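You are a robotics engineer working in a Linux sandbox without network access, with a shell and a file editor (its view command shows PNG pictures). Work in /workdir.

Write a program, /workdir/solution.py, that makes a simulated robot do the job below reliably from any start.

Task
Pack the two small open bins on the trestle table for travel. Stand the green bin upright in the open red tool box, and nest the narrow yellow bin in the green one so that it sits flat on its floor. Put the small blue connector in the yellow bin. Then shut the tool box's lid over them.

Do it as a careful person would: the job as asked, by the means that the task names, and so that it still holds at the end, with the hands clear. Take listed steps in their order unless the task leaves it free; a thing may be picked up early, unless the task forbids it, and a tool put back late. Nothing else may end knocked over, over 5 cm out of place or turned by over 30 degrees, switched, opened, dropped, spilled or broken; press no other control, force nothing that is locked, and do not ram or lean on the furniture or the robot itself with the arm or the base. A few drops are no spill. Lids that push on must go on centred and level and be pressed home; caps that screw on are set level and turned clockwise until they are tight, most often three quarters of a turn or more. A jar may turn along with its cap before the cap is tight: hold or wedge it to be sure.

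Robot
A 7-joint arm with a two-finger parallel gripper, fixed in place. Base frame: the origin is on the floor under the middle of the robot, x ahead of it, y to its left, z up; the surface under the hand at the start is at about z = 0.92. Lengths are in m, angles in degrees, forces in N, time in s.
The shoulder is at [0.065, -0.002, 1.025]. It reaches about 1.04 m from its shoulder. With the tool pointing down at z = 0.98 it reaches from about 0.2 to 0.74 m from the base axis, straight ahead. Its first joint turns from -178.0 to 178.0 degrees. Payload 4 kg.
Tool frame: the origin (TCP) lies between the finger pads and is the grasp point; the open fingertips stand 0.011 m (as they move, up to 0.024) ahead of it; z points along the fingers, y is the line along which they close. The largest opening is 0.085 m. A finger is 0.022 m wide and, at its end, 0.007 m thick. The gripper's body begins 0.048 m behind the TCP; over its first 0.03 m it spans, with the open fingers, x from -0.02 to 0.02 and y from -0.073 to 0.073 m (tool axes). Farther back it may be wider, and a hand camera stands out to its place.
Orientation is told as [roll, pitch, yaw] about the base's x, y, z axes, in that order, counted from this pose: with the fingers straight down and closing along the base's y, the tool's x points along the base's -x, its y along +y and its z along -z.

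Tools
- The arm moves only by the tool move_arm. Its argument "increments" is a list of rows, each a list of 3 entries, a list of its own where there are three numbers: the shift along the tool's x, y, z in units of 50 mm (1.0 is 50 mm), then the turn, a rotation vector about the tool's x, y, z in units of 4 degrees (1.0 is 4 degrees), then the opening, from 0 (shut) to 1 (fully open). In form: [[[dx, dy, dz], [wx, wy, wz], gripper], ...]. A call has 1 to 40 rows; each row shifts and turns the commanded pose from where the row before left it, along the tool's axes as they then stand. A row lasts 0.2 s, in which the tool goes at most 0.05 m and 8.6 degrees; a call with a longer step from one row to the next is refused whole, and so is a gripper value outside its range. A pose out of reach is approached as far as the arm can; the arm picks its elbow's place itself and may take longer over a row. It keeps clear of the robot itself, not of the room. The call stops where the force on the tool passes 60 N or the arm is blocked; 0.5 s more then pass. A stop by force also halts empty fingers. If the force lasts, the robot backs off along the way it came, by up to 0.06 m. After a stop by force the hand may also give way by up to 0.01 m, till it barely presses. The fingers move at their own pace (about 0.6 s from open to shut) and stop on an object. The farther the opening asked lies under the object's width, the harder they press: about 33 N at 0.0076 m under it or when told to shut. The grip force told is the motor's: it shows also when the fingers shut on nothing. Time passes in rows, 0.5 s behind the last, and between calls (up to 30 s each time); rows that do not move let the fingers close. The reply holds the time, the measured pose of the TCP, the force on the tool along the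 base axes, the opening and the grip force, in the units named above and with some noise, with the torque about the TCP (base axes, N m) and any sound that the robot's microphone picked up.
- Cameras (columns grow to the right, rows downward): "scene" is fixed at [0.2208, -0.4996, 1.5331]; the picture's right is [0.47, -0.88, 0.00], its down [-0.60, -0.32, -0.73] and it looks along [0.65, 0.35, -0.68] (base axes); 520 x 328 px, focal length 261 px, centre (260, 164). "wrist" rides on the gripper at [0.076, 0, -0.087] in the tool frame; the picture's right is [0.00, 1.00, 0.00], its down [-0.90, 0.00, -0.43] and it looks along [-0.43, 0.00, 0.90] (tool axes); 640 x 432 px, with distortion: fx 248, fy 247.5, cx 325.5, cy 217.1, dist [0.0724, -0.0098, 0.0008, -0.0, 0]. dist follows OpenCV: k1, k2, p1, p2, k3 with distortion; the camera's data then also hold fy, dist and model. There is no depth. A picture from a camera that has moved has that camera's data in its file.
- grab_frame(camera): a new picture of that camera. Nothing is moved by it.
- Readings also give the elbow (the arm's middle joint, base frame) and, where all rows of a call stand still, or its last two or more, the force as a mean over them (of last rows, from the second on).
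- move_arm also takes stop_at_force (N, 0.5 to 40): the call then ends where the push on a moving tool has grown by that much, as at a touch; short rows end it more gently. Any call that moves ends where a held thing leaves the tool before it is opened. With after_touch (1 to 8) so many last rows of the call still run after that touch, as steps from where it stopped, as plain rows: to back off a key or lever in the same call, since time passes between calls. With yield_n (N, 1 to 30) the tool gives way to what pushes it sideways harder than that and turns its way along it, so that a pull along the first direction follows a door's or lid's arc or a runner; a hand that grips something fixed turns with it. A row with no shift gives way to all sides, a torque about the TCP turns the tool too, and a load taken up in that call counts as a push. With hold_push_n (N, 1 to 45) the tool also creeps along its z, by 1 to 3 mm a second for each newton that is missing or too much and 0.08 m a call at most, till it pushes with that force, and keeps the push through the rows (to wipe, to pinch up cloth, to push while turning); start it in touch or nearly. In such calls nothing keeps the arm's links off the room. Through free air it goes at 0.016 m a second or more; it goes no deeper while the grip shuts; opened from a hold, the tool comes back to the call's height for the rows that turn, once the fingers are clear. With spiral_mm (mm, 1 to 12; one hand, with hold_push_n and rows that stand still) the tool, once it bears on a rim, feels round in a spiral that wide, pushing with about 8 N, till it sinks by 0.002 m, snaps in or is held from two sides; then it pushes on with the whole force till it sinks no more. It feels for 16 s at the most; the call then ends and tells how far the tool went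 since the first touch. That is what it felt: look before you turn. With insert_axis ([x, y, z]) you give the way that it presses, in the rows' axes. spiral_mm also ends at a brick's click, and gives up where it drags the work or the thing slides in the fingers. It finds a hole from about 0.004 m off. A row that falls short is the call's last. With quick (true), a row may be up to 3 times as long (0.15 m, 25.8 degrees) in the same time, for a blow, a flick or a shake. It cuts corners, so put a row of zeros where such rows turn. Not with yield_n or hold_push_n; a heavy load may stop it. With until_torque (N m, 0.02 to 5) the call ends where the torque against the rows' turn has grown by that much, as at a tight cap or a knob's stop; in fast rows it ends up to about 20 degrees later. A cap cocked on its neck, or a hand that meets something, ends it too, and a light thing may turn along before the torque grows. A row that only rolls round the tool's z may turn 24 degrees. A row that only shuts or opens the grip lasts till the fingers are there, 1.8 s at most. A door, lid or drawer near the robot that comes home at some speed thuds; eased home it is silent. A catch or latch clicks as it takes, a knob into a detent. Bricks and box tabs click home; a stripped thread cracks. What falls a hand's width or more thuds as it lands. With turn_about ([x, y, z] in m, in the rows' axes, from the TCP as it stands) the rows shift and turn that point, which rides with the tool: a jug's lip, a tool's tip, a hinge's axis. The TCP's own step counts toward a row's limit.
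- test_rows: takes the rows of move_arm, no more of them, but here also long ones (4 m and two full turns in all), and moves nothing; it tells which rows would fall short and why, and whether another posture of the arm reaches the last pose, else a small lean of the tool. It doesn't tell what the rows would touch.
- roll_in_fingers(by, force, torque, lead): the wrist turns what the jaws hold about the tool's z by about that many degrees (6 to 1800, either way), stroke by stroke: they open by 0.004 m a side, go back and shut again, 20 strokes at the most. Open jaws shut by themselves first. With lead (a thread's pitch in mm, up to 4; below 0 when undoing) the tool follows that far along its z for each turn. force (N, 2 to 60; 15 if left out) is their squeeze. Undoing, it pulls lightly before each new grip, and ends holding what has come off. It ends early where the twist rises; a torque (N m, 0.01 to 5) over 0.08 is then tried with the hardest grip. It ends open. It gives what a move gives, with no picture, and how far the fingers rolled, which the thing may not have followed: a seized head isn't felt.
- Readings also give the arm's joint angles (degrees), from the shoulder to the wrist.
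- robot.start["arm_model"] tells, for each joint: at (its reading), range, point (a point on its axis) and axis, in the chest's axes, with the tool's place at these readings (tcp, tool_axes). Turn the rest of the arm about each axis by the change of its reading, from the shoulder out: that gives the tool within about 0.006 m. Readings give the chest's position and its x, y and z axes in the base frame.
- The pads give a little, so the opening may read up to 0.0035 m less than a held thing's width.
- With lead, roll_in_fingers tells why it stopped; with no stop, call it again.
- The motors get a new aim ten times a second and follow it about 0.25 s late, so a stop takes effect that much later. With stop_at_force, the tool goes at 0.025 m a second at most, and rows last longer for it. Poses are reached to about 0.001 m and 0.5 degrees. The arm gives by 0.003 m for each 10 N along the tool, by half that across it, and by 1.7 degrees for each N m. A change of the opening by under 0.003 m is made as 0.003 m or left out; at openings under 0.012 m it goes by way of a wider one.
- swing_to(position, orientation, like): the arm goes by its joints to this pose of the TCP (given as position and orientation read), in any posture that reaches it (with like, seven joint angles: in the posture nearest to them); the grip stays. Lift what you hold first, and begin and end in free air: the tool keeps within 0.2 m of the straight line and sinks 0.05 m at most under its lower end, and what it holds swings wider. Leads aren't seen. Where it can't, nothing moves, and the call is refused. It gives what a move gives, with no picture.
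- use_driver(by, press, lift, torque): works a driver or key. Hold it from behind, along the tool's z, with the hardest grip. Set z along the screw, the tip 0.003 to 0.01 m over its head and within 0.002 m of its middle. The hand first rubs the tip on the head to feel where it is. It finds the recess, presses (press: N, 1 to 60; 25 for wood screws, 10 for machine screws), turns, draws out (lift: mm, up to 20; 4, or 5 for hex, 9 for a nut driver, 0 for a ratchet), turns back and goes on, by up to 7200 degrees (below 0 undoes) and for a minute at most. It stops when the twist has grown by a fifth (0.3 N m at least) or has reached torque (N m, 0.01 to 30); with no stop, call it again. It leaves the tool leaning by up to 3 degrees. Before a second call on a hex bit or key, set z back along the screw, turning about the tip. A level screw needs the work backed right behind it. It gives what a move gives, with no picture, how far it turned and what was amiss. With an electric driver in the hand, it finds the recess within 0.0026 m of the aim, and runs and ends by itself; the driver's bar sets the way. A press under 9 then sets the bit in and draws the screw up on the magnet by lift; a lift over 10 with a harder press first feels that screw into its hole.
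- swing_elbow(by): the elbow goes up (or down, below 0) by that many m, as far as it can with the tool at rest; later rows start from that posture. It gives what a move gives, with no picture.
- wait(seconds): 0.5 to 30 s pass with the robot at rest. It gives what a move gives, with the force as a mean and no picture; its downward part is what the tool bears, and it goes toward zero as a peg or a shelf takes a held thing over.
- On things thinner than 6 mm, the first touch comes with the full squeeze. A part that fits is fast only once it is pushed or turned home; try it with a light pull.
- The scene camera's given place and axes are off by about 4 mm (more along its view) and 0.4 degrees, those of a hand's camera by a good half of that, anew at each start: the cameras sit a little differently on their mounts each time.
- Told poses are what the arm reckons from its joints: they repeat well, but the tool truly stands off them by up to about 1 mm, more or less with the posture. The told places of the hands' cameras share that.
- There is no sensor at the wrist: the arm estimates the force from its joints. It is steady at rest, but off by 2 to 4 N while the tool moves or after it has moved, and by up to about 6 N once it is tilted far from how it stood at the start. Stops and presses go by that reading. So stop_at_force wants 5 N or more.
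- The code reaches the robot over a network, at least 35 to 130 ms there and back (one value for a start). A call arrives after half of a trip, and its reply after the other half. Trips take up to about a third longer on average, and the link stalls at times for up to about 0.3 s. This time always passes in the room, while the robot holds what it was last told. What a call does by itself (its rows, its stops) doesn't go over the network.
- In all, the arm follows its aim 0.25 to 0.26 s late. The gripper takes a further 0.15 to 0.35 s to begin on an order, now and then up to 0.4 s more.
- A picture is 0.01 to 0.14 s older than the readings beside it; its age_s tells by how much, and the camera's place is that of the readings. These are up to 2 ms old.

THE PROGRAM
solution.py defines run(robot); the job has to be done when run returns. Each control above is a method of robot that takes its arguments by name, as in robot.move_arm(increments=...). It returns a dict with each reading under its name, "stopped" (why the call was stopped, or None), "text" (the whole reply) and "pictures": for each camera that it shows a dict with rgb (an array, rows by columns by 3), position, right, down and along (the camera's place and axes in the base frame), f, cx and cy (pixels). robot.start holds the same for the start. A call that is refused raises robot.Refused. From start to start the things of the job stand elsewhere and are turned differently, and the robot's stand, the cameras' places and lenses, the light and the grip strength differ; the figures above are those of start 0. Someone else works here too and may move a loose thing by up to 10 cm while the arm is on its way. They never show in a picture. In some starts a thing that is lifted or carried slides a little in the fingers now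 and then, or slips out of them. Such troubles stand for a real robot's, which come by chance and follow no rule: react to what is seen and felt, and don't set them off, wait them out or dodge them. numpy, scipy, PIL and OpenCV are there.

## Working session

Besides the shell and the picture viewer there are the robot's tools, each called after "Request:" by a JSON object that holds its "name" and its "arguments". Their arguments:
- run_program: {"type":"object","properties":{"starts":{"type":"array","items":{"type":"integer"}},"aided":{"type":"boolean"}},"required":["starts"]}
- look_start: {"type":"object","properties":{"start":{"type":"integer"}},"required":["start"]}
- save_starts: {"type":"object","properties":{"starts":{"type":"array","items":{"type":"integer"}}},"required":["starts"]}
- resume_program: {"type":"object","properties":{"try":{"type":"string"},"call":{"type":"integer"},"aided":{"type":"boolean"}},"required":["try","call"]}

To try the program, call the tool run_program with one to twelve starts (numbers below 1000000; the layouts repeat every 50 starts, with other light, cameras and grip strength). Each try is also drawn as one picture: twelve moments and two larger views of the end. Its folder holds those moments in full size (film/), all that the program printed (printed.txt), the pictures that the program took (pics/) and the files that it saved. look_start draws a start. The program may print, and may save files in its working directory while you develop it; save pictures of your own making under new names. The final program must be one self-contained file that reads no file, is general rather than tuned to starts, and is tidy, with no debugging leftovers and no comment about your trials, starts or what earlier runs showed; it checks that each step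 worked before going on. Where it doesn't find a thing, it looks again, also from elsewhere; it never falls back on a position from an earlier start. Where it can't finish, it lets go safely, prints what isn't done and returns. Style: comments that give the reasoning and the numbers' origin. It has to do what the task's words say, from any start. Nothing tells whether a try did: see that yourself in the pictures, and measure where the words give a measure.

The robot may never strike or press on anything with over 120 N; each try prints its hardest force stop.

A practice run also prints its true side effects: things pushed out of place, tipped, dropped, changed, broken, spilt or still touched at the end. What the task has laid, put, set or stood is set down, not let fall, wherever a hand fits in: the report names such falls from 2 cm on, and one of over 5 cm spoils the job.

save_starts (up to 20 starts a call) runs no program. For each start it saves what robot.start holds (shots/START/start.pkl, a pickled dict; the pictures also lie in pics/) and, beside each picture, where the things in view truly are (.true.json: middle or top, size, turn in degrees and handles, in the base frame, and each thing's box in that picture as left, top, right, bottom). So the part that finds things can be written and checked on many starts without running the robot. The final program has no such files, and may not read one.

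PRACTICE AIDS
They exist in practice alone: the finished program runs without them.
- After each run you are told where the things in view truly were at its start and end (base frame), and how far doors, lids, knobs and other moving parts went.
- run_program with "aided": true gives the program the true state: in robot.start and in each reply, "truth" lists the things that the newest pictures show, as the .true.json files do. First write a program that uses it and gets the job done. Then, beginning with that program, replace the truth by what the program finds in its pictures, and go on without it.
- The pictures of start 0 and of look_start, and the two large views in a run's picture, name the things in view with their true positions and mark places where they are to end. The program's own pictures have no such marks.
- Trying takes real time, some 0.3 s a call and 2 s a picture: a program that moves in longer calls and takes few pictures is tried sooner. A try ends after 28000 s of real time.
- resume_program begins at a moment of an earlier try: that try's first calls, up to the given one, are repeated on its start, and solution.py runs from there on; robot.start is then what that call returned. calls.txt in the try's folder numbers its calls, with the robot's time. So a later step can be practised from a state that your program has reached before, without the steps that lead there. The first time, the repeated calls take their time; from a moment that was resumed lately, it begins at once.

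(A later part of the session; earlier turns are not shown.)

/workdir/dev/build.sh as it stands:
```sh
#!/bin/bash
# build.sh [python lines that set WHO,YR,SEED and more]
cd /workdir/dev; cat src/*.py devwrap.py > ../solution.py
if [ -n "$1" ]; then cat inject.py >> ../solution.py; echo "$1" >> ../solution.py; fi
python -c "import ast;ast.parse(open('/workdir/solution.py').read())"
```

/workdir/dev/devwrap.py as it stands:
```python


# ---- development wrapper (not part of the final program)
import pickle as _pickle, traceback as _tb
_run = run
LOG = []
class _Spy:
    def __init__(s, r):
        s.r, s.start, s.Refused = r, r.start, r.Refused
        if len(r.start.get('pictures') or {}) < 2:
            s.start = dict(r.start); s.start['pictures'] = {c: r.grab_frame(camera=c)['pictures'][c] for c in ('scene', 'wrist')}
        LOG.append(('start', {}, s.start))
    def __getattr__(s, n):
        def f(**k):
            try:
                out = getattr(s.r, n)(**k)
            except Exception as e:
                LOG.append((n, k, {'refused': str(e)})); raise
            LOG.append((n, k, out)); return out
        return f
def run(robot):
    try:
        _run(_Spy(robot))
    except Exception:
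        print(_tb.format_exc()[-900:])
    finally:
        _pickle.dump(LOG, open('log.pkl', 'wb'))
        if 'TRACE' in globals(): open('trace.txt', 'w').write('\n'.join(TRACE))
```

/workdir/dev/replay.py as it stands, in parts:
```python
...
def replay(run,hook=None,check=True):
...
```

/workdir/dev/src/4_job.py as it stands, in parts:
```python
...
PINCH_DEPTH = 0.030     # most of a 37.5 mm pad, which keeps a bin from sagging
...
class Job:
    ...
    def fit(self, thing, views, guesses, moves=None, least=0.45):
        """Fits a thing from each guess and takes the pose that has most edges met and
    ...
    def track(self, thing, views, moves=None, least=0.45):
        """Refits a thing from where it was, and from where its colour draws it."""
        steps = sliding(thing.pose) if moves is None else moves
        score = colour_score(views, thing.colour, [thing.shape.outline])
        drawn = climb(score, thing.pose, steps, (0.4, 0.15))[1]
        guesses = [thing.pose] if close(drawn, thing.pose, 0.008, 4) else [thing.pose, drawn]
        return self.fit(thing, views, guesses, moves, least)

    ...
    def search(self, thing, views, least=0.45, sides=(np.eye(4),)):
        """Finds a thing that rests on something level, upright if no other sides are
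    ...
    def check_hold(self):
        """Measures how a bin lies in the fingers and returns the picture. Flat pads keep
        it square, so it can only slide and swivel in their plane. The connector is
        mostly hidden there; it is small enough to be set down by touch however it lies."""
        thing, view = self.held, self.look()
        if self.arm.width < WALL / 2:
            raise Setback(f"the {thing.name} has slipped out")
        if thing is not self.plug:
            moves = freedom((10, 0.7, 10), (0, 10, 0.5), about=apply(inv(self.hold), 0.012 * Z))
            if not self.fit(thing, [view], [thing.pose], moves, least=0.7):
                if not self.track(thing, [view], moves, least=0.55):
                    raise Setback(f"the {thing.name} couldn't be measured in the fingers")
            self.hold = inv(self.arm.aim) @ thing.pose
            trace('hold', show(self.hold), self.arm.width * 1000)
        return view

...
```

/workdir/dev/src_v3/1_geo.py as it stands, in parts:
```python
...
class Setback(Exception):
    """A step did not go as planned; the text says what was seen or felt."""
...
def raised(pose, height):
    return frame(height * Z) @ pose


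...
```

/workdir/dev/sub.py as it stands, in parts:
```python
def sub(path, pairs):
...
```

View /workdir/dev/c.png

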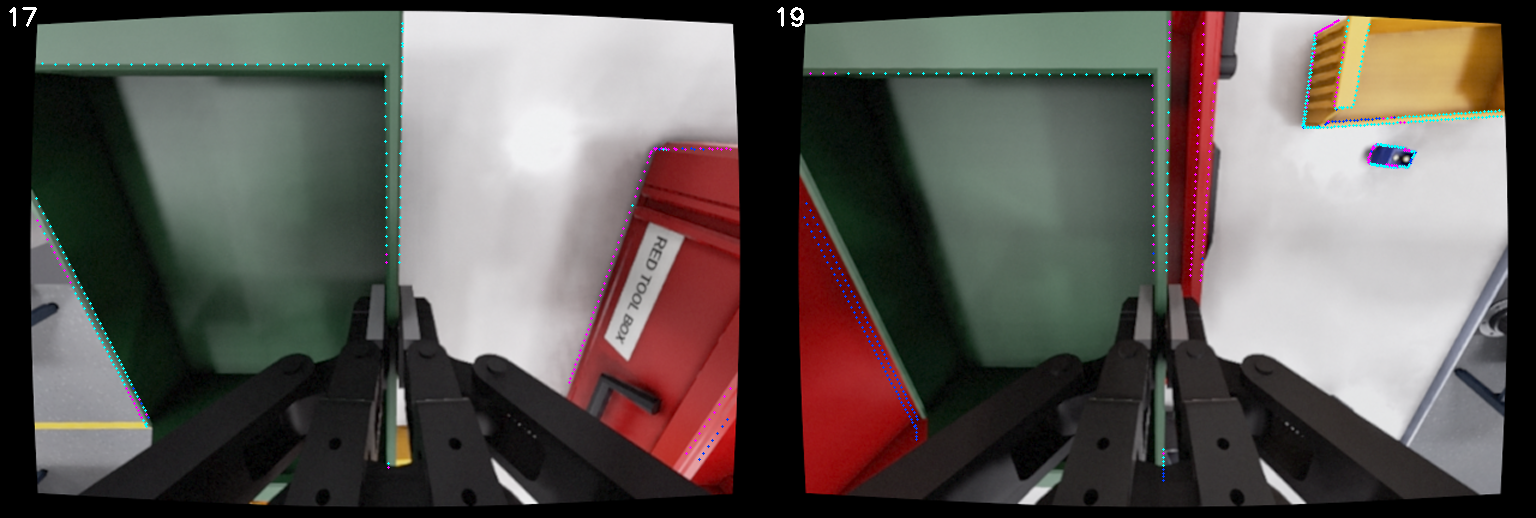

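```bash
cd /workdir/dev; python - <<'E'
from sub import sub
sub('4_job.py',[('''            if not self.fit(thing, [view], [thing.pose], moves, least=0.7):
                if not self.track(thing, [view], moves, least=0.55):
                    raise Setback(f"the {thing.name} couldn't be measured in the fingers")
''','''            slid = [raised(thing.pose, -depth) for depth in np.arange(0.003, PINCH_DEPTH, 0.003)]
            if not (self.fit(thing, [view], [thing.pose], moves, least=0.7)
                    or self.fit(thing, [view], slid, moves, least=0.7)
                    or self.track(thing, [view], moves, least=0.55)):
                raise Setback(f"the {thing.name} couldn't be measured in the fingers")
''')])
E
python - <<'E'
import sys; sys.path.insert(0,'/workdir/dev')
from replay import *
import lib
replay('021_start73')
print('\n'.join(t[:120] for t in lib.TRACE if t.startswith('19 ')))
E
grep -h "hold" -B1 ../runs/02[01]_*/trace.txt | grep " fit " | awk '{s=($3=="green"?$4:$4); if (s<0.8) print}' | cut -c1-130 | head -20
```

```text
END Diverged('21 grab_frame')
19 fit green  0.39 76 [6.4 0.7 -5.1 0.0 -7.6 -0.0] err [0.5 0.6 0.6] yaw -0.0 tilt 7.6/0
19 fit green  0.86 151 [-1.8 0.4 -3.0 0.0 -0.2 -0.0] err [0.7 -2.4 0.1] yaw 0.0 tilt 0.2/0
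19 fit green  0.86 151 [-1.8 0.4 0.0 -0.0 -0.2 -0.0] err [0.7 -2.4 0.1] yaw 0.0 tilt 0.2/0
19 fit green  0.85 150 [-1.8 0.4 3.0 0.0 -0.2 -0.0] err [0.7 -2.4 0.1] yaw 0.0 tilt 0.2/0
19 fit green  0.60 109 [-2.3 0.5 2.4 0.0 -0.1 -0.0] err [0.6 -2.9 -3.5] yaw -0.0 tilt 0.1/0
19 fit green  0.58 104 [-1.1 0.5 5.4 0.0 -0.1 -0.0] err [0.6 -1.7 -3.5] yaw 0.0 tilt 0.1/0
19 fit green  0.46 97 [-0.3 1.0 -6.0 0.0 -3.6 -0.1] err [0.2 -3.3 -18.1] yaw -0.0 tilt 3.6/0
19 fit green  0.47 98 [-1.4 1.0 -4.6 0.0 -2.7 -0.1] err [0.1 -3.9 -19.6] yaw -0.0 tilt 2.7/0
19 fit green  0.41 94 [-1.9 1.0 -2.6 0.0 -1.1 -0.0] err [0.1 -3.2 -20.6] yaw -0.0 tilt 1.1/0
19 fit green  0.42 95 [-2.8 1.1 -0.6 0.0 -0.5 -0.0] err [0.1 -3.6 -21.6] yaw 0.0 tilt 0.5/0
19 hold [1.8 -72.6 81.6 0.1 179.7 -0.0] 4.00
19 room 15.00
77 fit yellow 0.79 119 [1.2 -0.0 0.6 0.0 0.1 0.2] err [1.2 1.1 1.2] yaw 0.4 tilt 0.1/0
20 fit green  0.64 118 [-2.1 0.4 6.5 -0.0 0.3 -0.2] err [0.4 0.6 -3.5] yaw -0.2 tilt 0.3/1
22 fit green  0.64 116 [0.2 0.1 0.9 0.0 -0.1 -0.2] err [0.0 0.5 -4.1] yaw -0.3 tilt 0.1/1
24 fit green  0.64 117 [0.6 -0.6 0.6 0.0 0.3 0.3] err [0.5 0.2 -3.3] yaw 0.1 tilt 0.3/1
100 fit yellow 0.67 105 [3.6 -1.8 -4.4 0.0 -3.6 -0.2] err [1.0 0.1 -3.3] yaw -0.4 tilt 3.6/0
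19 fit green  0.57 122 [-8.2 2.3 -5.5 -0.0 6.1 0.2] err [0.4 -4.1 4.3] yaw 0.4 tilt 6.1/1
21 fit green  0.79 166 [6.6 0.5 -5.6 0.0 -5.8 -0.3] err [0.1 -1.7 -0.9] yaw -0.1 tilt 5.8/6
23 fit green  0.72 104 [0.7 0.7 -0.4 0.0 -0.5 0.2] err [0.2 1.9 -0.2] yaw 0.1 tilt 0.5/0
23 fit green  0.74 117 [0.3 -0.7 -0.6 0.0 -0.4 -0.0] err [-0.2 -0.0 -0.6] yaw -0.3 tilt 0.4/1
48 fit yellow 0.68 101 [4.4 -0.3 -0.8 0.0 -3.9 0.4] err [-1.5 2.1 7.0] yaw -0.6 tilt 1.5/5
19 fit green  0.66 130 [2.7 0.9 5.8 0.0 -0.3 0.2] err [-0.3 -0.8 -5.2] yaw 0.4 tilt 0.3/1
21 fit green  0.62 122 [0.1 0.3 1.0 -0.0 -0.4 -0.1] err [-0.7 -0.7 -5.1] yaw -0.0 tilt 0.4/1
17 fit green  0.75 104 [-1.8 -0.2 0.1 0.0 1.2 0.0] err [-0.0 1.6 0.7] yaw 0.3 tilt 1.2/0
59 fit yellow 0.74 113 [1.2 -0.1 0.8 0.0 -0.1 0.1] err [0.2 -1.0 1.6] yaw -0.0 tilt 0.1/0
```

```bash
cd /workdir/dev; ./build.sh "WHO=['green','green','blue']; YR=(-0.17,-0.02); SEED=5"
```

```text
(no output)
```

Request:
{"name": "run_program", "arguments": {"starts": [76,77,78,79,100,104], "aided": true}}

```text
start 76: the program ran to its end; ended at 336 s after 156 calls; force stops 0; side effects: none; picture: runs/022_start76/film.png
truly, at the start (base frame, m): parts bin middle [0.395, 0.094, 0.96], turned -104.0 degrees; red tool box inside top [0.68, -0.05, 0.927], turned -90.0 degrees; parts bin middle [0.428, -0.164, 0.947], turned 77.0 degrees; battery connector middle [0.71, -0.239, 0.932], turned 142.0 degrees; red tool box lid middle [0.828, -0.05, 1.105], turned to 100.0 degrees (shut 0.0, open 100.0); red tool box latch middle [0.57, -0.185, 0.994], turned to 80.0 degrees (shut 0.0, open 80.0); battery lead middle [0.321, -0.319, 0.93], turned -90.0 degrees; red tool box middle [0.67, -0.05, 0.964], turned -90.0 degrees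; hexacopter fifth motor middle [0.629, 0.202, 1.039], turned to 0.0 degrees (shut 0.0, open 360.0); satellite antenna middle [0.44, -0.35, 0.949], turned -90.0 degrees; hexacopter fourth motor middle [0.274, 0.311, 1.044], turned to 0.0 degrees (shut 0.0, open 360.0); far right folding arm middle [0.606, 0.263, 1.195], turned to -0.0 degrees (shut 0.0, open 72.0)
truly, at the end (base frame, m): red tool box lid middle [0.678, -0.05, 1.036], turned to -0.0 degrees (shut 0.0, open 100.0); red tool box latch middle [0.57, -0.185, 0.994], turned to 80.0 degrees (shut 0.0, open 80.0); satellite antenna middle [0.44, -0.35, 0.949], turned -90.0 degrees; battery lead middle [0.321, -0.319, 0.93], turned -90.0 degrees; red tool box middle [0.67, -0.05, 0.964], turned -90.0 degrees; hexacopter fifth motor middle [0.629, 0.202, 1.039], turned to 0.0 degrees (shut 0.0, open 360.0); far right folding arm middle [0.606, 0.263, 1.195], turned to -0.0 degrees (shut 0.0, open 72.0)
truly, parts that move: red tool box lid turns from 0 (shut) to 100 (open) degrees: 100 at the start, -0 to 100 on the way, -0 at the end; red tool box latch turns from 0 (shut) to 80 (open) degrees: 80 at the start, 80 to 80 on the way, 80 at the end; hexacopter fifth motor turns from 0 (shut) to 360 (open) degrees: 0 at the start, 0 to 0 on the way, 0 at the end; hexacopter fourth motor turns from 0 (shut) to 360 (open) degrees: 0 at the start, 0 to 0 on the way, 0 at the end; far right folding arm turns from 0 (shut) to 72 (open) degrees: -0 at the start, -0 to -0 on the way, -0 at the end; right folding arm turns from 0 (shut) to 70 (open) degrees: -0 at the start, -0 to -0 on the way, -0 at the end; flat blue case latch turns from 0 (shut) to 80 (open) degrees: -0 at the start, -0 to -0 on the way, -0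 at the end; far left folding arm turns from 0 (shut) to 64 (open) degrees: -0 at the start, -0 to -0 on the way, -0 at the end
Trying again: the held thing left the tool.
Trying again: the green bin has to be stood on the table to take it by its tall wall.
Done.

start 77: the program ran to its end; ended at 483 s after 221 calls; force stops 0; side effects: none; picture: runs/022_start77/film.png
truly, at the start (base frame, m): parts bin middle [0.346, 0.024, 0.96], turned 86.0 degrees; red tool box inside top [0.68, -0.1, 0.927], turned -90.0 degrees; parts bin middle [0.431, -0.17, 0.947], turned 20.0 degrees; battery connector middle [0.47, -0.274, 0.932], turned 36.0 degrees; red tool box lid middle [0.828, -0.1, 1.105], turned to 100.0 degrees (shut 0.0, open 100.0); red tool box latch middle [0.57, -0.235, 0.994], turned to 80.0 degrees (shut 0.0, open 80.0); red tool box middle [0.67, -0.1, 0.964], turned -90.0 degrees; hexacopter fifth motor middle [0.629, 0.152, 1.039], turned to 0.0 degrees (shut 0.0, open 360.0); far right folding arm middle [0.606, 0.213, 1.195], turned to -0.0 degrees (shut 0.0, open 72.0); satellite antenna middle [0.44, -0.4, 0.949], turned -90.0 degrees; battery lead middle [0.321, -0.369, 0.93], turned -90.0 degrees; hexacopter fourth motor middle [0.274, 0.261, 1.044], turned to 0.0 degrees (shut 0.0, open 360.0); right folding arm middle [0.331, 0.305, 1.193], turned to -0.0 degrees (shut 0.0, open 70.0)
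truly, at the end (base frame, m): red tool box lid middle [0.678, -0.1, 1.036], turned to -0.0 degrees (shut 0.0, open 100.0); red tool box latch middle [0.57, -0.235, 0.994], turned to 80.0 degrees (shut 0.0, open 80.0); satellite antenna middle [0.44, -0.4, 0.949], turned -90.0 degrees; battery lead middle [0.321, -0.369, 0.93], turned -90.0 degrees; red tool box middle [0.67, -0.1, 0.964], turned -90.0 degrees; hexacopter fifth motor middle [0.629, 0.152, 1.039], turned to 0.0 degrees (shut 0.0, open 360.0); far right folding arm middle [0.606, 0.213, 1.195], turned to -0.0 degrees (shut 0.0, open 72.0); hexacopter fourth motor middle [0.274, 0.261, 1.044], turned to 0.0 degrees (shut 0.0, open 360.0)
truly, parts that move: red tool box lid turns from 0 (shut) to 100 (open) degrees: 100 at the start, -0 to 100 on the way, -0 at the end; red tool box latch turns from 0 (shut) to 80 (open) degrees: 80 at the start, 80 to 80 on the way, 80 at the end; hexacopter fifth motor turns from 0 (shut) to 360 (open) degrees: 0 at the start, 0 to 0 on the way, 0 at the end; far right folding arm turns from 0 (shut) to 72 (open) degrees: -0 at the start, -0 to -0 on the way, -0 at the end; hexacopter fourth motor turns from 0 (shut) to 360 (open) degrees: 0 at the start, 0 to 0 on the way, 0 at the end; right folding arm turns from 0 (shut) to 70 (open) degrees: -0 at the start, -0 to -0 on the way, -0 at the end; far left folding arm turns from 0 (shut) to 64 (open) degrees: -0 at the start, -0 to -0 on the way, -0 at the end; hexacopter sixth motor turns from 0 (shut) to 360 (open) degrees: 0 at the start, 0 to 0 on the way, 0 at the end
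Trying again: the held thing left the tool.
Trying again: the green bin has to be stood on the table to take it by its tall wall.
Trying again: the held thing left the tool.
Trying again: the yellow bin has to be stood on the table to take it by its tall wall.
Trying again: the held thing left the tool.
Done.

start 78: the program ran to its end; ended at 236 s after 111 calls; force stops 0; side effects: none; picture: runs/022_start78/film.png
truly, at the start (base frame, m): parts bin middle [0.425, 0.066, 0.96], turned 97.0 degrees; red tool box inside top [0.68, -0.05, 0.927], turned -90.0 degrees; parts bin middle [0.361, -0.158, 0.947], turned 55.0 degrees; battery connector middle [0.535, -0.331, 0.932], turned -141.0 degrees; red tool box lid middle [0.828, -0.05, 1.105], turned to 100.0 degrees (shut 0.0, open 100.0); red tool box latch middle [0.57, -0.185, 0.994], turned to 80.0 degrees (shut 0.0, open 80.0); battery lead middle [0.321, -0.319, 0.93], turned -90.0 degrees; red tool box middle [0.67, -0.05, 0.964], turned -90.0 degrees; satellite antenna middle [0.44, -0.35, 0.949], turned -90.0 degrees; hexacopter fifth motor middle [0.629, 0.202, 1.039], turned to 0.0 degrees (shut 0.0, open 360.0); hexacopter fourth motor middle [0.274, 0.311, 1.044], turned to 0.0 degrees (shut 0.0, open 360.0); far right folding arm middle [0.606, 0.263, 1.195], turned to -0.0 degrees (shut 0.0, open 72.0); right folding arm middle [0.331, 0.355, 1.193], turned to -0.0 degrees (shut 0.0, open 70.0)
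truly, at the end (base frame, m): red tool box lid middle [0.679, -0.05, 1.036], turned to -0.0 degrees (shut 0.0, open 100.0); red tool box latch middle [0.57, -0.186, 0.994], turned to 80.0 degrees (shut 0.0, open 80.0); satellite antenna middle [0.44, -0.35, 0.949], turned -90.0 degrees; battery lead middle [0.321, -0.319, 0.93], turned -90.0 degrees; red tool box middle [0.67, -0.05, 0.964], turned -90.0 degrees; hexacopter fifth motor middle [0.629, 0.202, 1.039], turned to 0.0 degrees (shut 0.0, open 360.0); far right folding arm middle [0.606, 0.263, 1.195], turned to -0.0 degrees (shut 0.0, open 72.0); hexacopter fourth motor middle [0.274, 0.311, 1.044], turned to 0.0 degrees (shut 0.0, open 360.0)
truly, parts that move: red tool box lid turns from 0 (shut) to 100 (open) degrees: 100 at the start, -0 to 100 on the way, -0 at the end; red tool box latch turns from 0 (shut) to 80 (open) degrees: 80 at the start, 80 to 80 on the way, 80 at the end; hexacopter fifth motor turns from 0 (shut) to 360 (open) degrees: 0 at the start, 0 to 0 on the way, 0 at the end; hexacopter fourth motor turns from 0 (shut) to 360 (open) degrees: 0 at the start, 0 to 0 on the way, 0 at the end; far right folding arm turns from 0 (shut) to 72 (open) degrees: -0 at the start, -0 to -0 on the way, -0 at the end; right folding arm turns from 0 (shut) to 70 (open) degrees: -0 at the start, -0 to -0 on the way, -0 at the end; flat blue case latch turns from 0 (shut) to 80 (open) degrees: -0 at the start, -0 to -0 on the way, -0 at the end; far left folding arm turns from 0 (shut) to 64 (open) degrees: -0 at the start, -0 to -0 on the way, -0 at the end
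Trying again: the held thing left the tool.
Done.

start 79: the program ran to its end; ended at 316 s after 145 calls; force stops 0; side effects: none; picture: runs/022_start79/film.png
truly, at the start (base frame, m): parts bin middle [0.461, 0.042, 0.96], turned 66.0 degrees; red tool box inside top [0.73, -0.05, 0.927], turned -90.0 degrees; parts bin middle [0.425, -0.191, 0.947], turned -34.0 degrees; red tool box lid middle [0.878, -0.05, 1.105], turned to 100.0 degrees (shut 0.0, open 100.0); red tool box latch middle [0.62, -0.185, 0.994], turned to 80.0 degrees (shut 0.0, open 80.0); battery lead middle [0.371, -0.319, 0.93], turned -90.0 degrees; satellite antenna middle [0.49, -0.35, 0.949], turned -90.0 degrees; hexacopter fourth motor middle [0.324, 0.311, 1.044], turned to 0.0 degrees (shut 0.0, open 360.0); red tool box middle [0.72, -0.05, 0.964], turned -90.0 degrees; hexacopter fifth motor middle [0.679, 0.202, 1.039], turned to 0.0 degrees (shut 0.0, open 360.0); right folding arm middle [0.381, 0.355, 1.193], turned to -0.0 degrees (shut 0.0, open 70.0); far right folding arm middle [0.656, 0.263, 1.195], turned to -0.0 degrees (shut 0.0, open 72.0)
truly, at the end (base frame, m): red tool box lid middle [0.728, -0.05, 1.036], turned to -0.0 degrees (shut 0.0, open 100.0); red tool box latch middle [0.62, -0.185, 0.994], turned to 80.0 degrees (shut 0.0, open 80.0); satellite antenna middle [0.49, -0.35, 0.949], turned -90.0 degrees; battery lead middle [0.371, -0.319, 0.93], turned -90.0 degrees; red tool box middle [0.72, -0.05, 0.964], turned -90.0 degrees; hexacopter fifth motor middle [0.679, 0.202, 1.039], turned to 0.0 degrees (shut 0.0, open 360.0); far right folding arm middle [0.656, 0.263, 1.195], turned to -0.0 degrees (shut 0.0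, open 72.0); hexacopter fourth motor middle [0.324, 0.311, 1.044], turned to 0.0 degrees (shut 0.0, open 360.0)
truly, parts that move: red tool box lid turns from 0 (shut) to 100 (open) degrees: 100 at the start, -0 to 100 on the way, -0 at the end; red tool box latch turns from 0 (shut) to 80 (open) degrees: 80 at the start, 80 to 80 on the way, 80 at the end; hexacopter fourth motor turns from 0 (shut) to 360 (open) degrees: 0 at the start, 0 to 0 on the way, 0 at the end; hexacopter fifth motor turns from 0 (shut) to 360 (open) degrees: 0 at the start, 0 to 0 on the way, 0 at the end; right folding arm turns from 0 (shut) to 70 (open) degrees: -0 at the start, -0 to -0 on the way, -0 at the end; far right folding arm turns from 0 (shut) to 72 (open) degrees: -0 at the start, -0 to -0 on the way, -0 at the end; far left folding arm turns from 0 (shut) to 64 (open) degrees: -0 at the start, -0 to -0 on the way, -0 at the end; hexacopter sixth motor turns from 0 (shut) to 360 (open) degrees: 0 at the start, 0 to 0 on the way, 0 at the end
Trying again: the held thing left the tool.
Trying again: the green bin has to be stood on the table to take it by its tall wall.
Done.

start 100: the program ran to its end; ended at 276 s after 132 calls; force stops 0; side effects: g bin was dropped, not set down; parts bin was let fall 13 cm into its place; picture: runs/022_start100/film.png
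truly, at the start (base frame, m): parts bin middle [0.41, 0.103, 0.96], turned -176.0 degrees; red tool box inside top [0.73, -0.05, 0.927], turned -90.0 degrees; parts bin middle [0.371, -0.148, 0.947], turned 146.0 degrees; battery connector middle [0.56, -0.106, 0.932], turned -165.0 degrees; red tool box lid middle [0.878, -0.05, 1.105], turned to 100.0 degrees (shut 0.0, open 100.0); red tool box latch middle [0.62, -0.185, 0.994], turned to 80.0 degrees (shut 0.0, open 80.0); hexacopter fourth motor middle [0.324, 0.311, 1.044], turned to 0.0 degrees (shut 0.0, open 360.0); battery lead middle [0.371, -0.319, 0.93], turned -90.0 degrees; right folding arm middle [0.381, 0.355, 1.193], turned to -0.0 degrees (shut 0.0, open 70.0); satellite antenna middle [0.49, -0.35, 0.949], turned -90.0 degrees; hexacopter fifth motor middle [0.679, 0.202, 1.039], turned to 0.0 degrees (shut 0.0, open 360.0); red tool box middle [0.72, -0.05, 0.964], turned -90.0 degrees; far right folding arm middle [0.656, 0.263, 1.195], turned to -0.0 degrees (shut 0.0, open 72.0)
truly, at the end (base frame, m): red tool box lid middle [0.728, -0.05, 1.036], turned to -0.0 degrees (shut 0.0, open 100.0); red tool box latch middle [0.62, -0.185, 0.994], turned to 80.0 degrees (shut 0.0, open 80.0); satellite antenna middle [0.49, -0.35, 0.949], turned -90.0 degrees; battery lead middle [0.371, -0.319, 0.93], turned -90.0 degrees; red tool box middle [0.72, -0.05, 0.964], turned -90.0 degrees; hexacopter fifth motor middle [0.679, 0.202, 1.039], turned to 0.0 degrees (shut 0.0, open 360.0); far right folding arm middle [0.656, 0.263, 1.195], turned to -0.0 degrees (shut 0.0, open 72.0); hexacopter fourth motor middle [0.324, 0.311, 1.044], turned to 0.0 degrees (shut 0.0, open 360.0)
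truly, parts that move: red tool box lid turns from 0 (shut) to 100 (open) degrees: 100 at the start, -0 to 100 on the way, -0 at the end; red tool box latch turns from 0 (shut) to 80 (open) degrees: 80 at the start, 80 to 80 on the way, 80 at the end; hexacopter fourth motor turns from 0 (shut) to 360 (open) degrees: 0 at the start, 0 to 0 on the way, 0 at the end; right folding arm turns from 0 (shut) to 70 (open) degrees: -0 at the start, -0 to -0 on the way, -0 at the end; hexacopter fifth motor turns from 0 (shut) to 360 (open) degrees: 0 at the start, 0 to 0 on the way, 0 at the end; far right folding arm turns from 0 (shut) to 72 (open) degrees: -0 at the start, -0 to -0 on the way, -0 at the end; far left folding arm turns from 0 (shut) to 64 (open) degrees: -0 at the start, -0 to -0 on the way, -0 at the end; hexacopter sixth motor turns from 0 (shut) to 360 (open) degrees: 0 at the start, 0 to 0 on the way, 0 at the end
Trying again: the held thing left the tool.
Trying again: the green bin is not where it was.
Done.

start 104: the program ran to its end; ended at 316 s after 150 calls; force stops 0; side effects: g bin was dropped, not set down; parts bin was let fall 8 cm into its place; picture: runs/022_start104/film.png
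truly, at the start (base frame, m): parts bin middle [0.36, 0.025, 0.96], turned -84.0 degrees; red tool box inside top [0.68, -0.1, 0.927], turned -90.0 degrees; parts bin middle [0.315, -0.228, 0.947], turned 57.0 degrees; battery connector middle [0.427, -0.164, 0.932], turned 52.0 degrees; red tool box lid middle [0.828, -0.1, 1.105], turned to 100.0 degrees (shut 0.0, open 100.0); red tool box latch middle [0.57, -0.235, 0.994], turned to 80.0 degrees (shut 0.0, open 80.0); red tool box middle [0.67, -0.1, 0.964], turned -90.0 degrees; hexacopter fifth motor middle [0.629, 0.152, 1.039], turned to 0.0 degrees (shut 0.0, open 360.0); far right folding arm middle [0.606, 0.213, 1.195], turned to -0.0 degrees (shut 0.0, open 72.0); satellite antenna middle [0.44, -0.4, 0.949], turned -90.0 degrees; battery lead middle [0.321, -0.369, 0.93], turned -90.0 degrees; hexacopter fourth motor middle [0.274, 0.261, 1.044], turned to 0.0 degrees (shut 0.0, open 360.0); right folding arm middle [0.331, 0.305, 1.193], turned to -0.0 degrees (shut 0.0, open 70.0)
truly, at the end (base frame, m): red tool box lid middle [0.678, -0.1, 1.036], turned to -0.0 degrees (shut 0.0, open 100.0); red tool box latch middle [0.57, -0.235, 0.994], turned to 80.0 degrees (shut 0.0, open 80.0); satellite antenna middle [0.44, -0.4, 0.949], turned -90.0 degrees; battery lead middle [0.321, -0.369, 0.93], turned -90.0 degrees; red tool box middle [0.67, -0.1, 0.964], turned -90.0 degrees; hexacopter fifth motor middle [0.629, 0.152, 1.039], turned to 0.0 degrees (shut 0.0, open 360.0); far right folding arm middle [0.606, 0.213, 1.195], turned to -0.0 degrees (shut 0.0, open 72.0); hexacopter fourth motor middle [0.274, 0.261, 1.044], turned to 0.0 degrees (shut 0.0, open 360.0)
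truly, parts that move: red tool box lid turns from 0 (shut) to 100 (open) degrees: 100 at the start, -0 to 100 on the way, -0 at the end; red tool box latch turns from 0 (shut) to 80 (open) degrees: 80 at the start, 80 to 80 on the way, 80 at the end; hexacopter fifth motor turns from 0 (shut) to 360 (open) degrees: 0 at the start, 0 to 0 on the way, 0 at the end; far right folding arm turns from 0 (shut) to 72 (open) degrees: -0 at the start, -0 to -0 on the way, -0 at the end; hexacopter fourth motor turns from 0 (shut) to 360 (open) degrees: 0 at the start, 0 to 0 on the way, 0 at the end; right folding arm turns from 0 (shut) to 70 (open) degrees: -0 at the start, -0 to -0 on the way, -0 at the end; hexacopter sixth motor turns from 0 (shut) to 360 (open) degrees: 0 at the start, 0 to 0 on the way, 0 at the end; flat blue case latch turns from 0 (shut) to 80 (open) degrees: -0 at the start, -0 to -0 on the way, -0 at the end
Trying again: the held thing left the tool.
Trying again: the green bin has to be stood on the table to take it by its tall wall.
Done.
```

```bash
cd /workdir/dev; python summ.py 022; grep -H INJECT ../runs/022_*/trace.txt
```

```text
022_start76 g z0.967 t0 y z0.958 t0 p z0.947 t0 d2 | down -3.81* -1.97* 1.66* 2.05* | room 15 10 15 15 15 15 15 | rm 8.0 8.0 8.0 8.0 8.0 8.0 8.0 8.0 2.9 | lid ['99.49', '99.29', '99.07', '-0.86']
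     24 SETBACK the held thing left the tool [0.4898, -0.0738, 1.1322] t 59.8
     48 SETBACK the green bin has to be stood on the table to take it by its tall wall [0.4012, -0.1379, 1.0366] t 116.5
022_start77 g z0.967 t0 y z0.958 t0 p z0.947 t0 d2 | down -10.81 -2.52* 0.23* 1.34* 1.13* | room 15 9 15 15 15 15 13 | rm 8.0 8.0 8.0 8.0 8.0 8.0 8.0 8.0 8.0 8.0 8.0 4.5 | lid ['98.57', '98.40', '98.40', '98.55', '98.33', '98.48', '-0.89']
     22 SETBACK the held thing left the tool [0.4713, -0.0328, 1.134] t 41.7
     46 SETBACK the green bin has to be stood on the table to take it by its tall wall [0.3991, 0.0796, 1.0368] t 98.8
     96 SETBACK the held thing left the tool [0.4012, -0.146, 1.1127] t 207.3
     120 SETBACK the yellow bin has to be stood on the table to take it by its tall wall [0.4224, 0.0107, 0.9822] t 272.2
     148 SETBACK the held thing left the tool [0.3993, -0.1431, 1.1125] t 338.5
022_start78 g z0.967 t0 y z0.958 t0 p z0.947 t0 d0 | down -0.45* 0.19* 1.44* | room 15 10 15 15 15 15 | rm 8.0 8.0 8.0 8.0 4.5 | lid ['99.24', '99.14', '-0.86']
     18 SETBACK the held thing left the tool [0.4678, 0.0065, 1.1332] t 41.7
022_start79 g z0.967 t0 y z0.958 t0 p z0.947 t0 d2 | down -9.31 -1.56* 2.44* 0.73* | room 15 10 15 15 15 14 | rm 8.0 8.0 8.0 8.0 8.0 8.0 4.1 | lid ['99.40', '98.91', '99.18', '-1.01']
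     18 SETBACK the held thing left the tool [0.5681, -0.0689, 1.1336] t 43.5
     42 SETBACK the green bin has to be stood on the table to take it by its tall wall [0.5127, -0.1523, 1.037] t 95.2
022_start100 g z0.967 t0 y z0.958 t0 p z0.947 t0 d1 | down 2.02* 1.25* 1.04* | room 15 15 15 15 15 15 12 | rm 8.0 8.0 8.0 8.0 8.0 4.2 | lid ['99.26', '98.68', '98.85', '-1.01']
     18 SETBACK the held thing left the tool [0.6291, -0.0578, 1.1324] t 45.7
     47 SETBACK the green bin is not where it was [0.7023, -0.0682, 1.0761] t 111.2
022_start104 g z0.967 t0 y z0.958 t0 p z0.947 t0 d2 | down 0.27* -1.84* 1.28* 0.63* | room 15 8 15 15 15 15 12 | rm 8.0 7.2 8.0 8.0 8.0 8.0 4.5 | lid ['98.96', '99.71', '98.92', '-0.94']
     19 SETBACK the held thing left the tool [0.5526, -0.1113, 1.1343] t 47.6
     43 SETBACK the green bin has to be stood on the table to take it by its tall wall [0.6868, -0.0274, 1.0493] t 101.4
../runs/022_start100/trace.txt:17 INJECT green [6.7 -27.3 180.6]
../runs/022_start104/trace.txt:18 INJECT green [14.2 -55.9 180.0]
../runs/022_start76/trace.txt:23 INJECT green [29.7 -115.7 177.3]
../runs/022_start77/trace.txt:21 INJECT green [-64.6 -136.8 177.1]
../runs/022_start78/trace.txt:17 INJECT green [-61.2 -139.6 177.2]
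../runs/022_start79/trace.txt:17 INJECT green [20.1 -87.3 179.2]
```

```bash
cd /workdir/dev; awk '($1>=28 && $1<=48) || ($1>=60 && $1<=90)' ../runs/022_start100/trace.txt | grep -v "blue c" | grep -v "fit lid" | grep -v "fit red" | grep -vE "fit yellow|hold|room" | cut -c1-130 | head -30;  python replay.py 022_start100 1.2 45 47 | tail -1
```

```text
28 lid 100 99.26
28 fit green  0.32 165 [-1.6 -4.1 0.0 0.0 0.0 -0.3] err [58.9 -5.6 0.3] yaw 0.2 tilt 0.0/0
28 fit green  0.30 134 [0.8 4.0 0.0 0.0 0.0 -0.2] err [58.7 -4.8 0.3] yaw -179.7 tilt 0.0/0
28 fit green  0.24 107 [-2.2 2.5 0.0 0.0 0.0 0.4] err [46.4 2.5 0.2] yaw 7.9 tilt 0.0/0
28 fit green  0.17 73 [2.8 -4.3 0.0 0.0 0.0 2.7] err [44.6 1.8 0.2] yaw -169.8 tilt 0.0/0
28 fit green  0.31 141 [1.4 3.7 0.0 0.0 0.0 -1.2] err [58.8 -4.7 0.3] yaw -179.7 tilt 0.0/0
28 fit green  0.33 157 [0.5 -1.7 -0.0 0.0 0.0 1.3] err [57.0 -2.8 0.2] yaw 2.8 tilt 0.0/0
35 fit green  0.75 969 [-1.0 -0.3 0.2 0.0 0.0 -0.7] err [-0.1 -1.2 0.4] yaw -0.2 tilt 0.0/0
35 fit green  0.41 439 [1.0 -3.3 0.2 0.0 0.0 -0.6] err [-3.8 -1.0 0.5] yaw 179.9 tilt 0.0/0
35 fit green  0.43 443 [0.4 1.9 0.2 0.0 0.0 -0.6] err [-4.6 -0.9 0.5] yaw 179.9 tilt 0.0/0
35 fit green  0.75 970 [-0.5 -6.4 0.2 0.0 0.0 -0.7] err [-0.2 -1.2 0.4] yaw -0.2 tilt 0.0/0
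35 fit green  0.76 981 [-0.1 0.8 0.5 0.3 0.0 -0.0] err [-0.7 -1.2 0.9] yaw -0.3 tilt 0.4/0
35 fit green  0.60 603 [-1.1 -3.0 -0.6 -3.9 1.0 -0.1] err [5.1 -1.1 12.9] yaw 179.7 tilt 47.9/0
35 fit green  0.63 578 [-0.1 1.4 1.4 3.4 -1.0 0.4] err [-8.8 -2.6 3.5] yaw -0.1 tilt 148.1/0
35 fit green  0.47 415 [-0.3 -2.5 1.1 -1.4 -0.8 -1.2] err [6.5 -0.9 7.6] yaw 179.6 tilt 133.2/0
35 fit green  0.51 450 [0.1 -3.5 -5.3 1.8 -0.9 0.9] err [11.6 -4.2 18.8] yaw -0.3 tilt 28.2/0
35 fit green  0.27 387 [-2.0 0.3 -1.7 -0.9 -0.3 0.0] err [4.7 -1.9 15.3] yaw 1.5 tilt 16.6/0
35 fit green  0.75 968 [0.1 -0.6 0.2 -0.0 0.0 0.0] err [-0.1 -1.2 0.4] yaw -0.2 tilt 0.0/0
41 grip 4.00
47 fit green  0.44 73 [0.1 1.2 -0.0 0.0 -0.0 0.0] err [-1.3 -1.0 0.4] yaw -0.2 tilt 0.0/0
47 SETBACK the green bin is not where it was
67 lid 100 98.68
67 fit green  0.83 354 [-0.6 -0.2 -0.0 -0.0 0.0 0.0] err [0.0 -1.8 0.4] yaw -0.2 tilt 0.0/0
67 fit green  0.36 176 [-1.9 -3.3 -0.0 0.0 -0.0 -0.6] err [59.2 -5.6 0.5] yaw 0.2 tilt 0.0/0
73 grip 4.00
79 fit green  0.64 109 [1.0 0.2 0.0 -0.0 0.0 -0.1] err [-0.1 -0.8 0.4] yaw -0.3 tilt 0.0/0
79 steer [-0.9 -0.0 -1.4 -0.0 -0.3 0.1]
81 fit green  0.57 94 [0.4 0.8 -0.0 -0.0 -0.0 -0.6] err [-0.9 -0.3 0.4] yaw -0.9 tilt 0.0/0
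81 steer [0.1 -1.3 0.3 -0.1 -0.2 0.7]
83 fit green  0.66 82 [0.5 -0.6 0.0 -0.0 -0.0 0.6] err [-0.3 0.2 0.4] yaw -0.3 tilt 0.0/0
END Diverged('done')
```

```bash
cd /workdir/dev; grep -h " steer " -B1 ../runs/0{16,17,20,21,22}_*/trace.txt | grep " fit " | awk '{n=$3; s=($3=="red"?$5:$4); print n, int(s*10)/10}' | sort | uniq -c; grep -h " steer " -B1 ../runs/0{16,17,20,21,22}_*/trace.txt | grep " fit green" | python -c "
import sys,re,numpy as np
E=np.array([[float(x) for x in re.search(r'err \[(.*?)\] yaw (\S+)',l)[1].split()]+[float(l.split()[3])] for l in sys.stdin])
print(len(E),np.abs(E[:,:2]).mean(0),np.abs(E[:,:2]).max(0),E[:,3].min())"
```

```text
      1 green 0.4
     16 green 0.5
     30 green 0.6
     30 green 0.7
     26 green 0.8
     28 green 0.9
      5 red 0.4
     12 red 0.5
     12 red 0.6
      2 red 0.7
      3 red 0.8
     31 red 0.9
131 [0.83587786 0.98396947] [2.  3.1] 0.47
```

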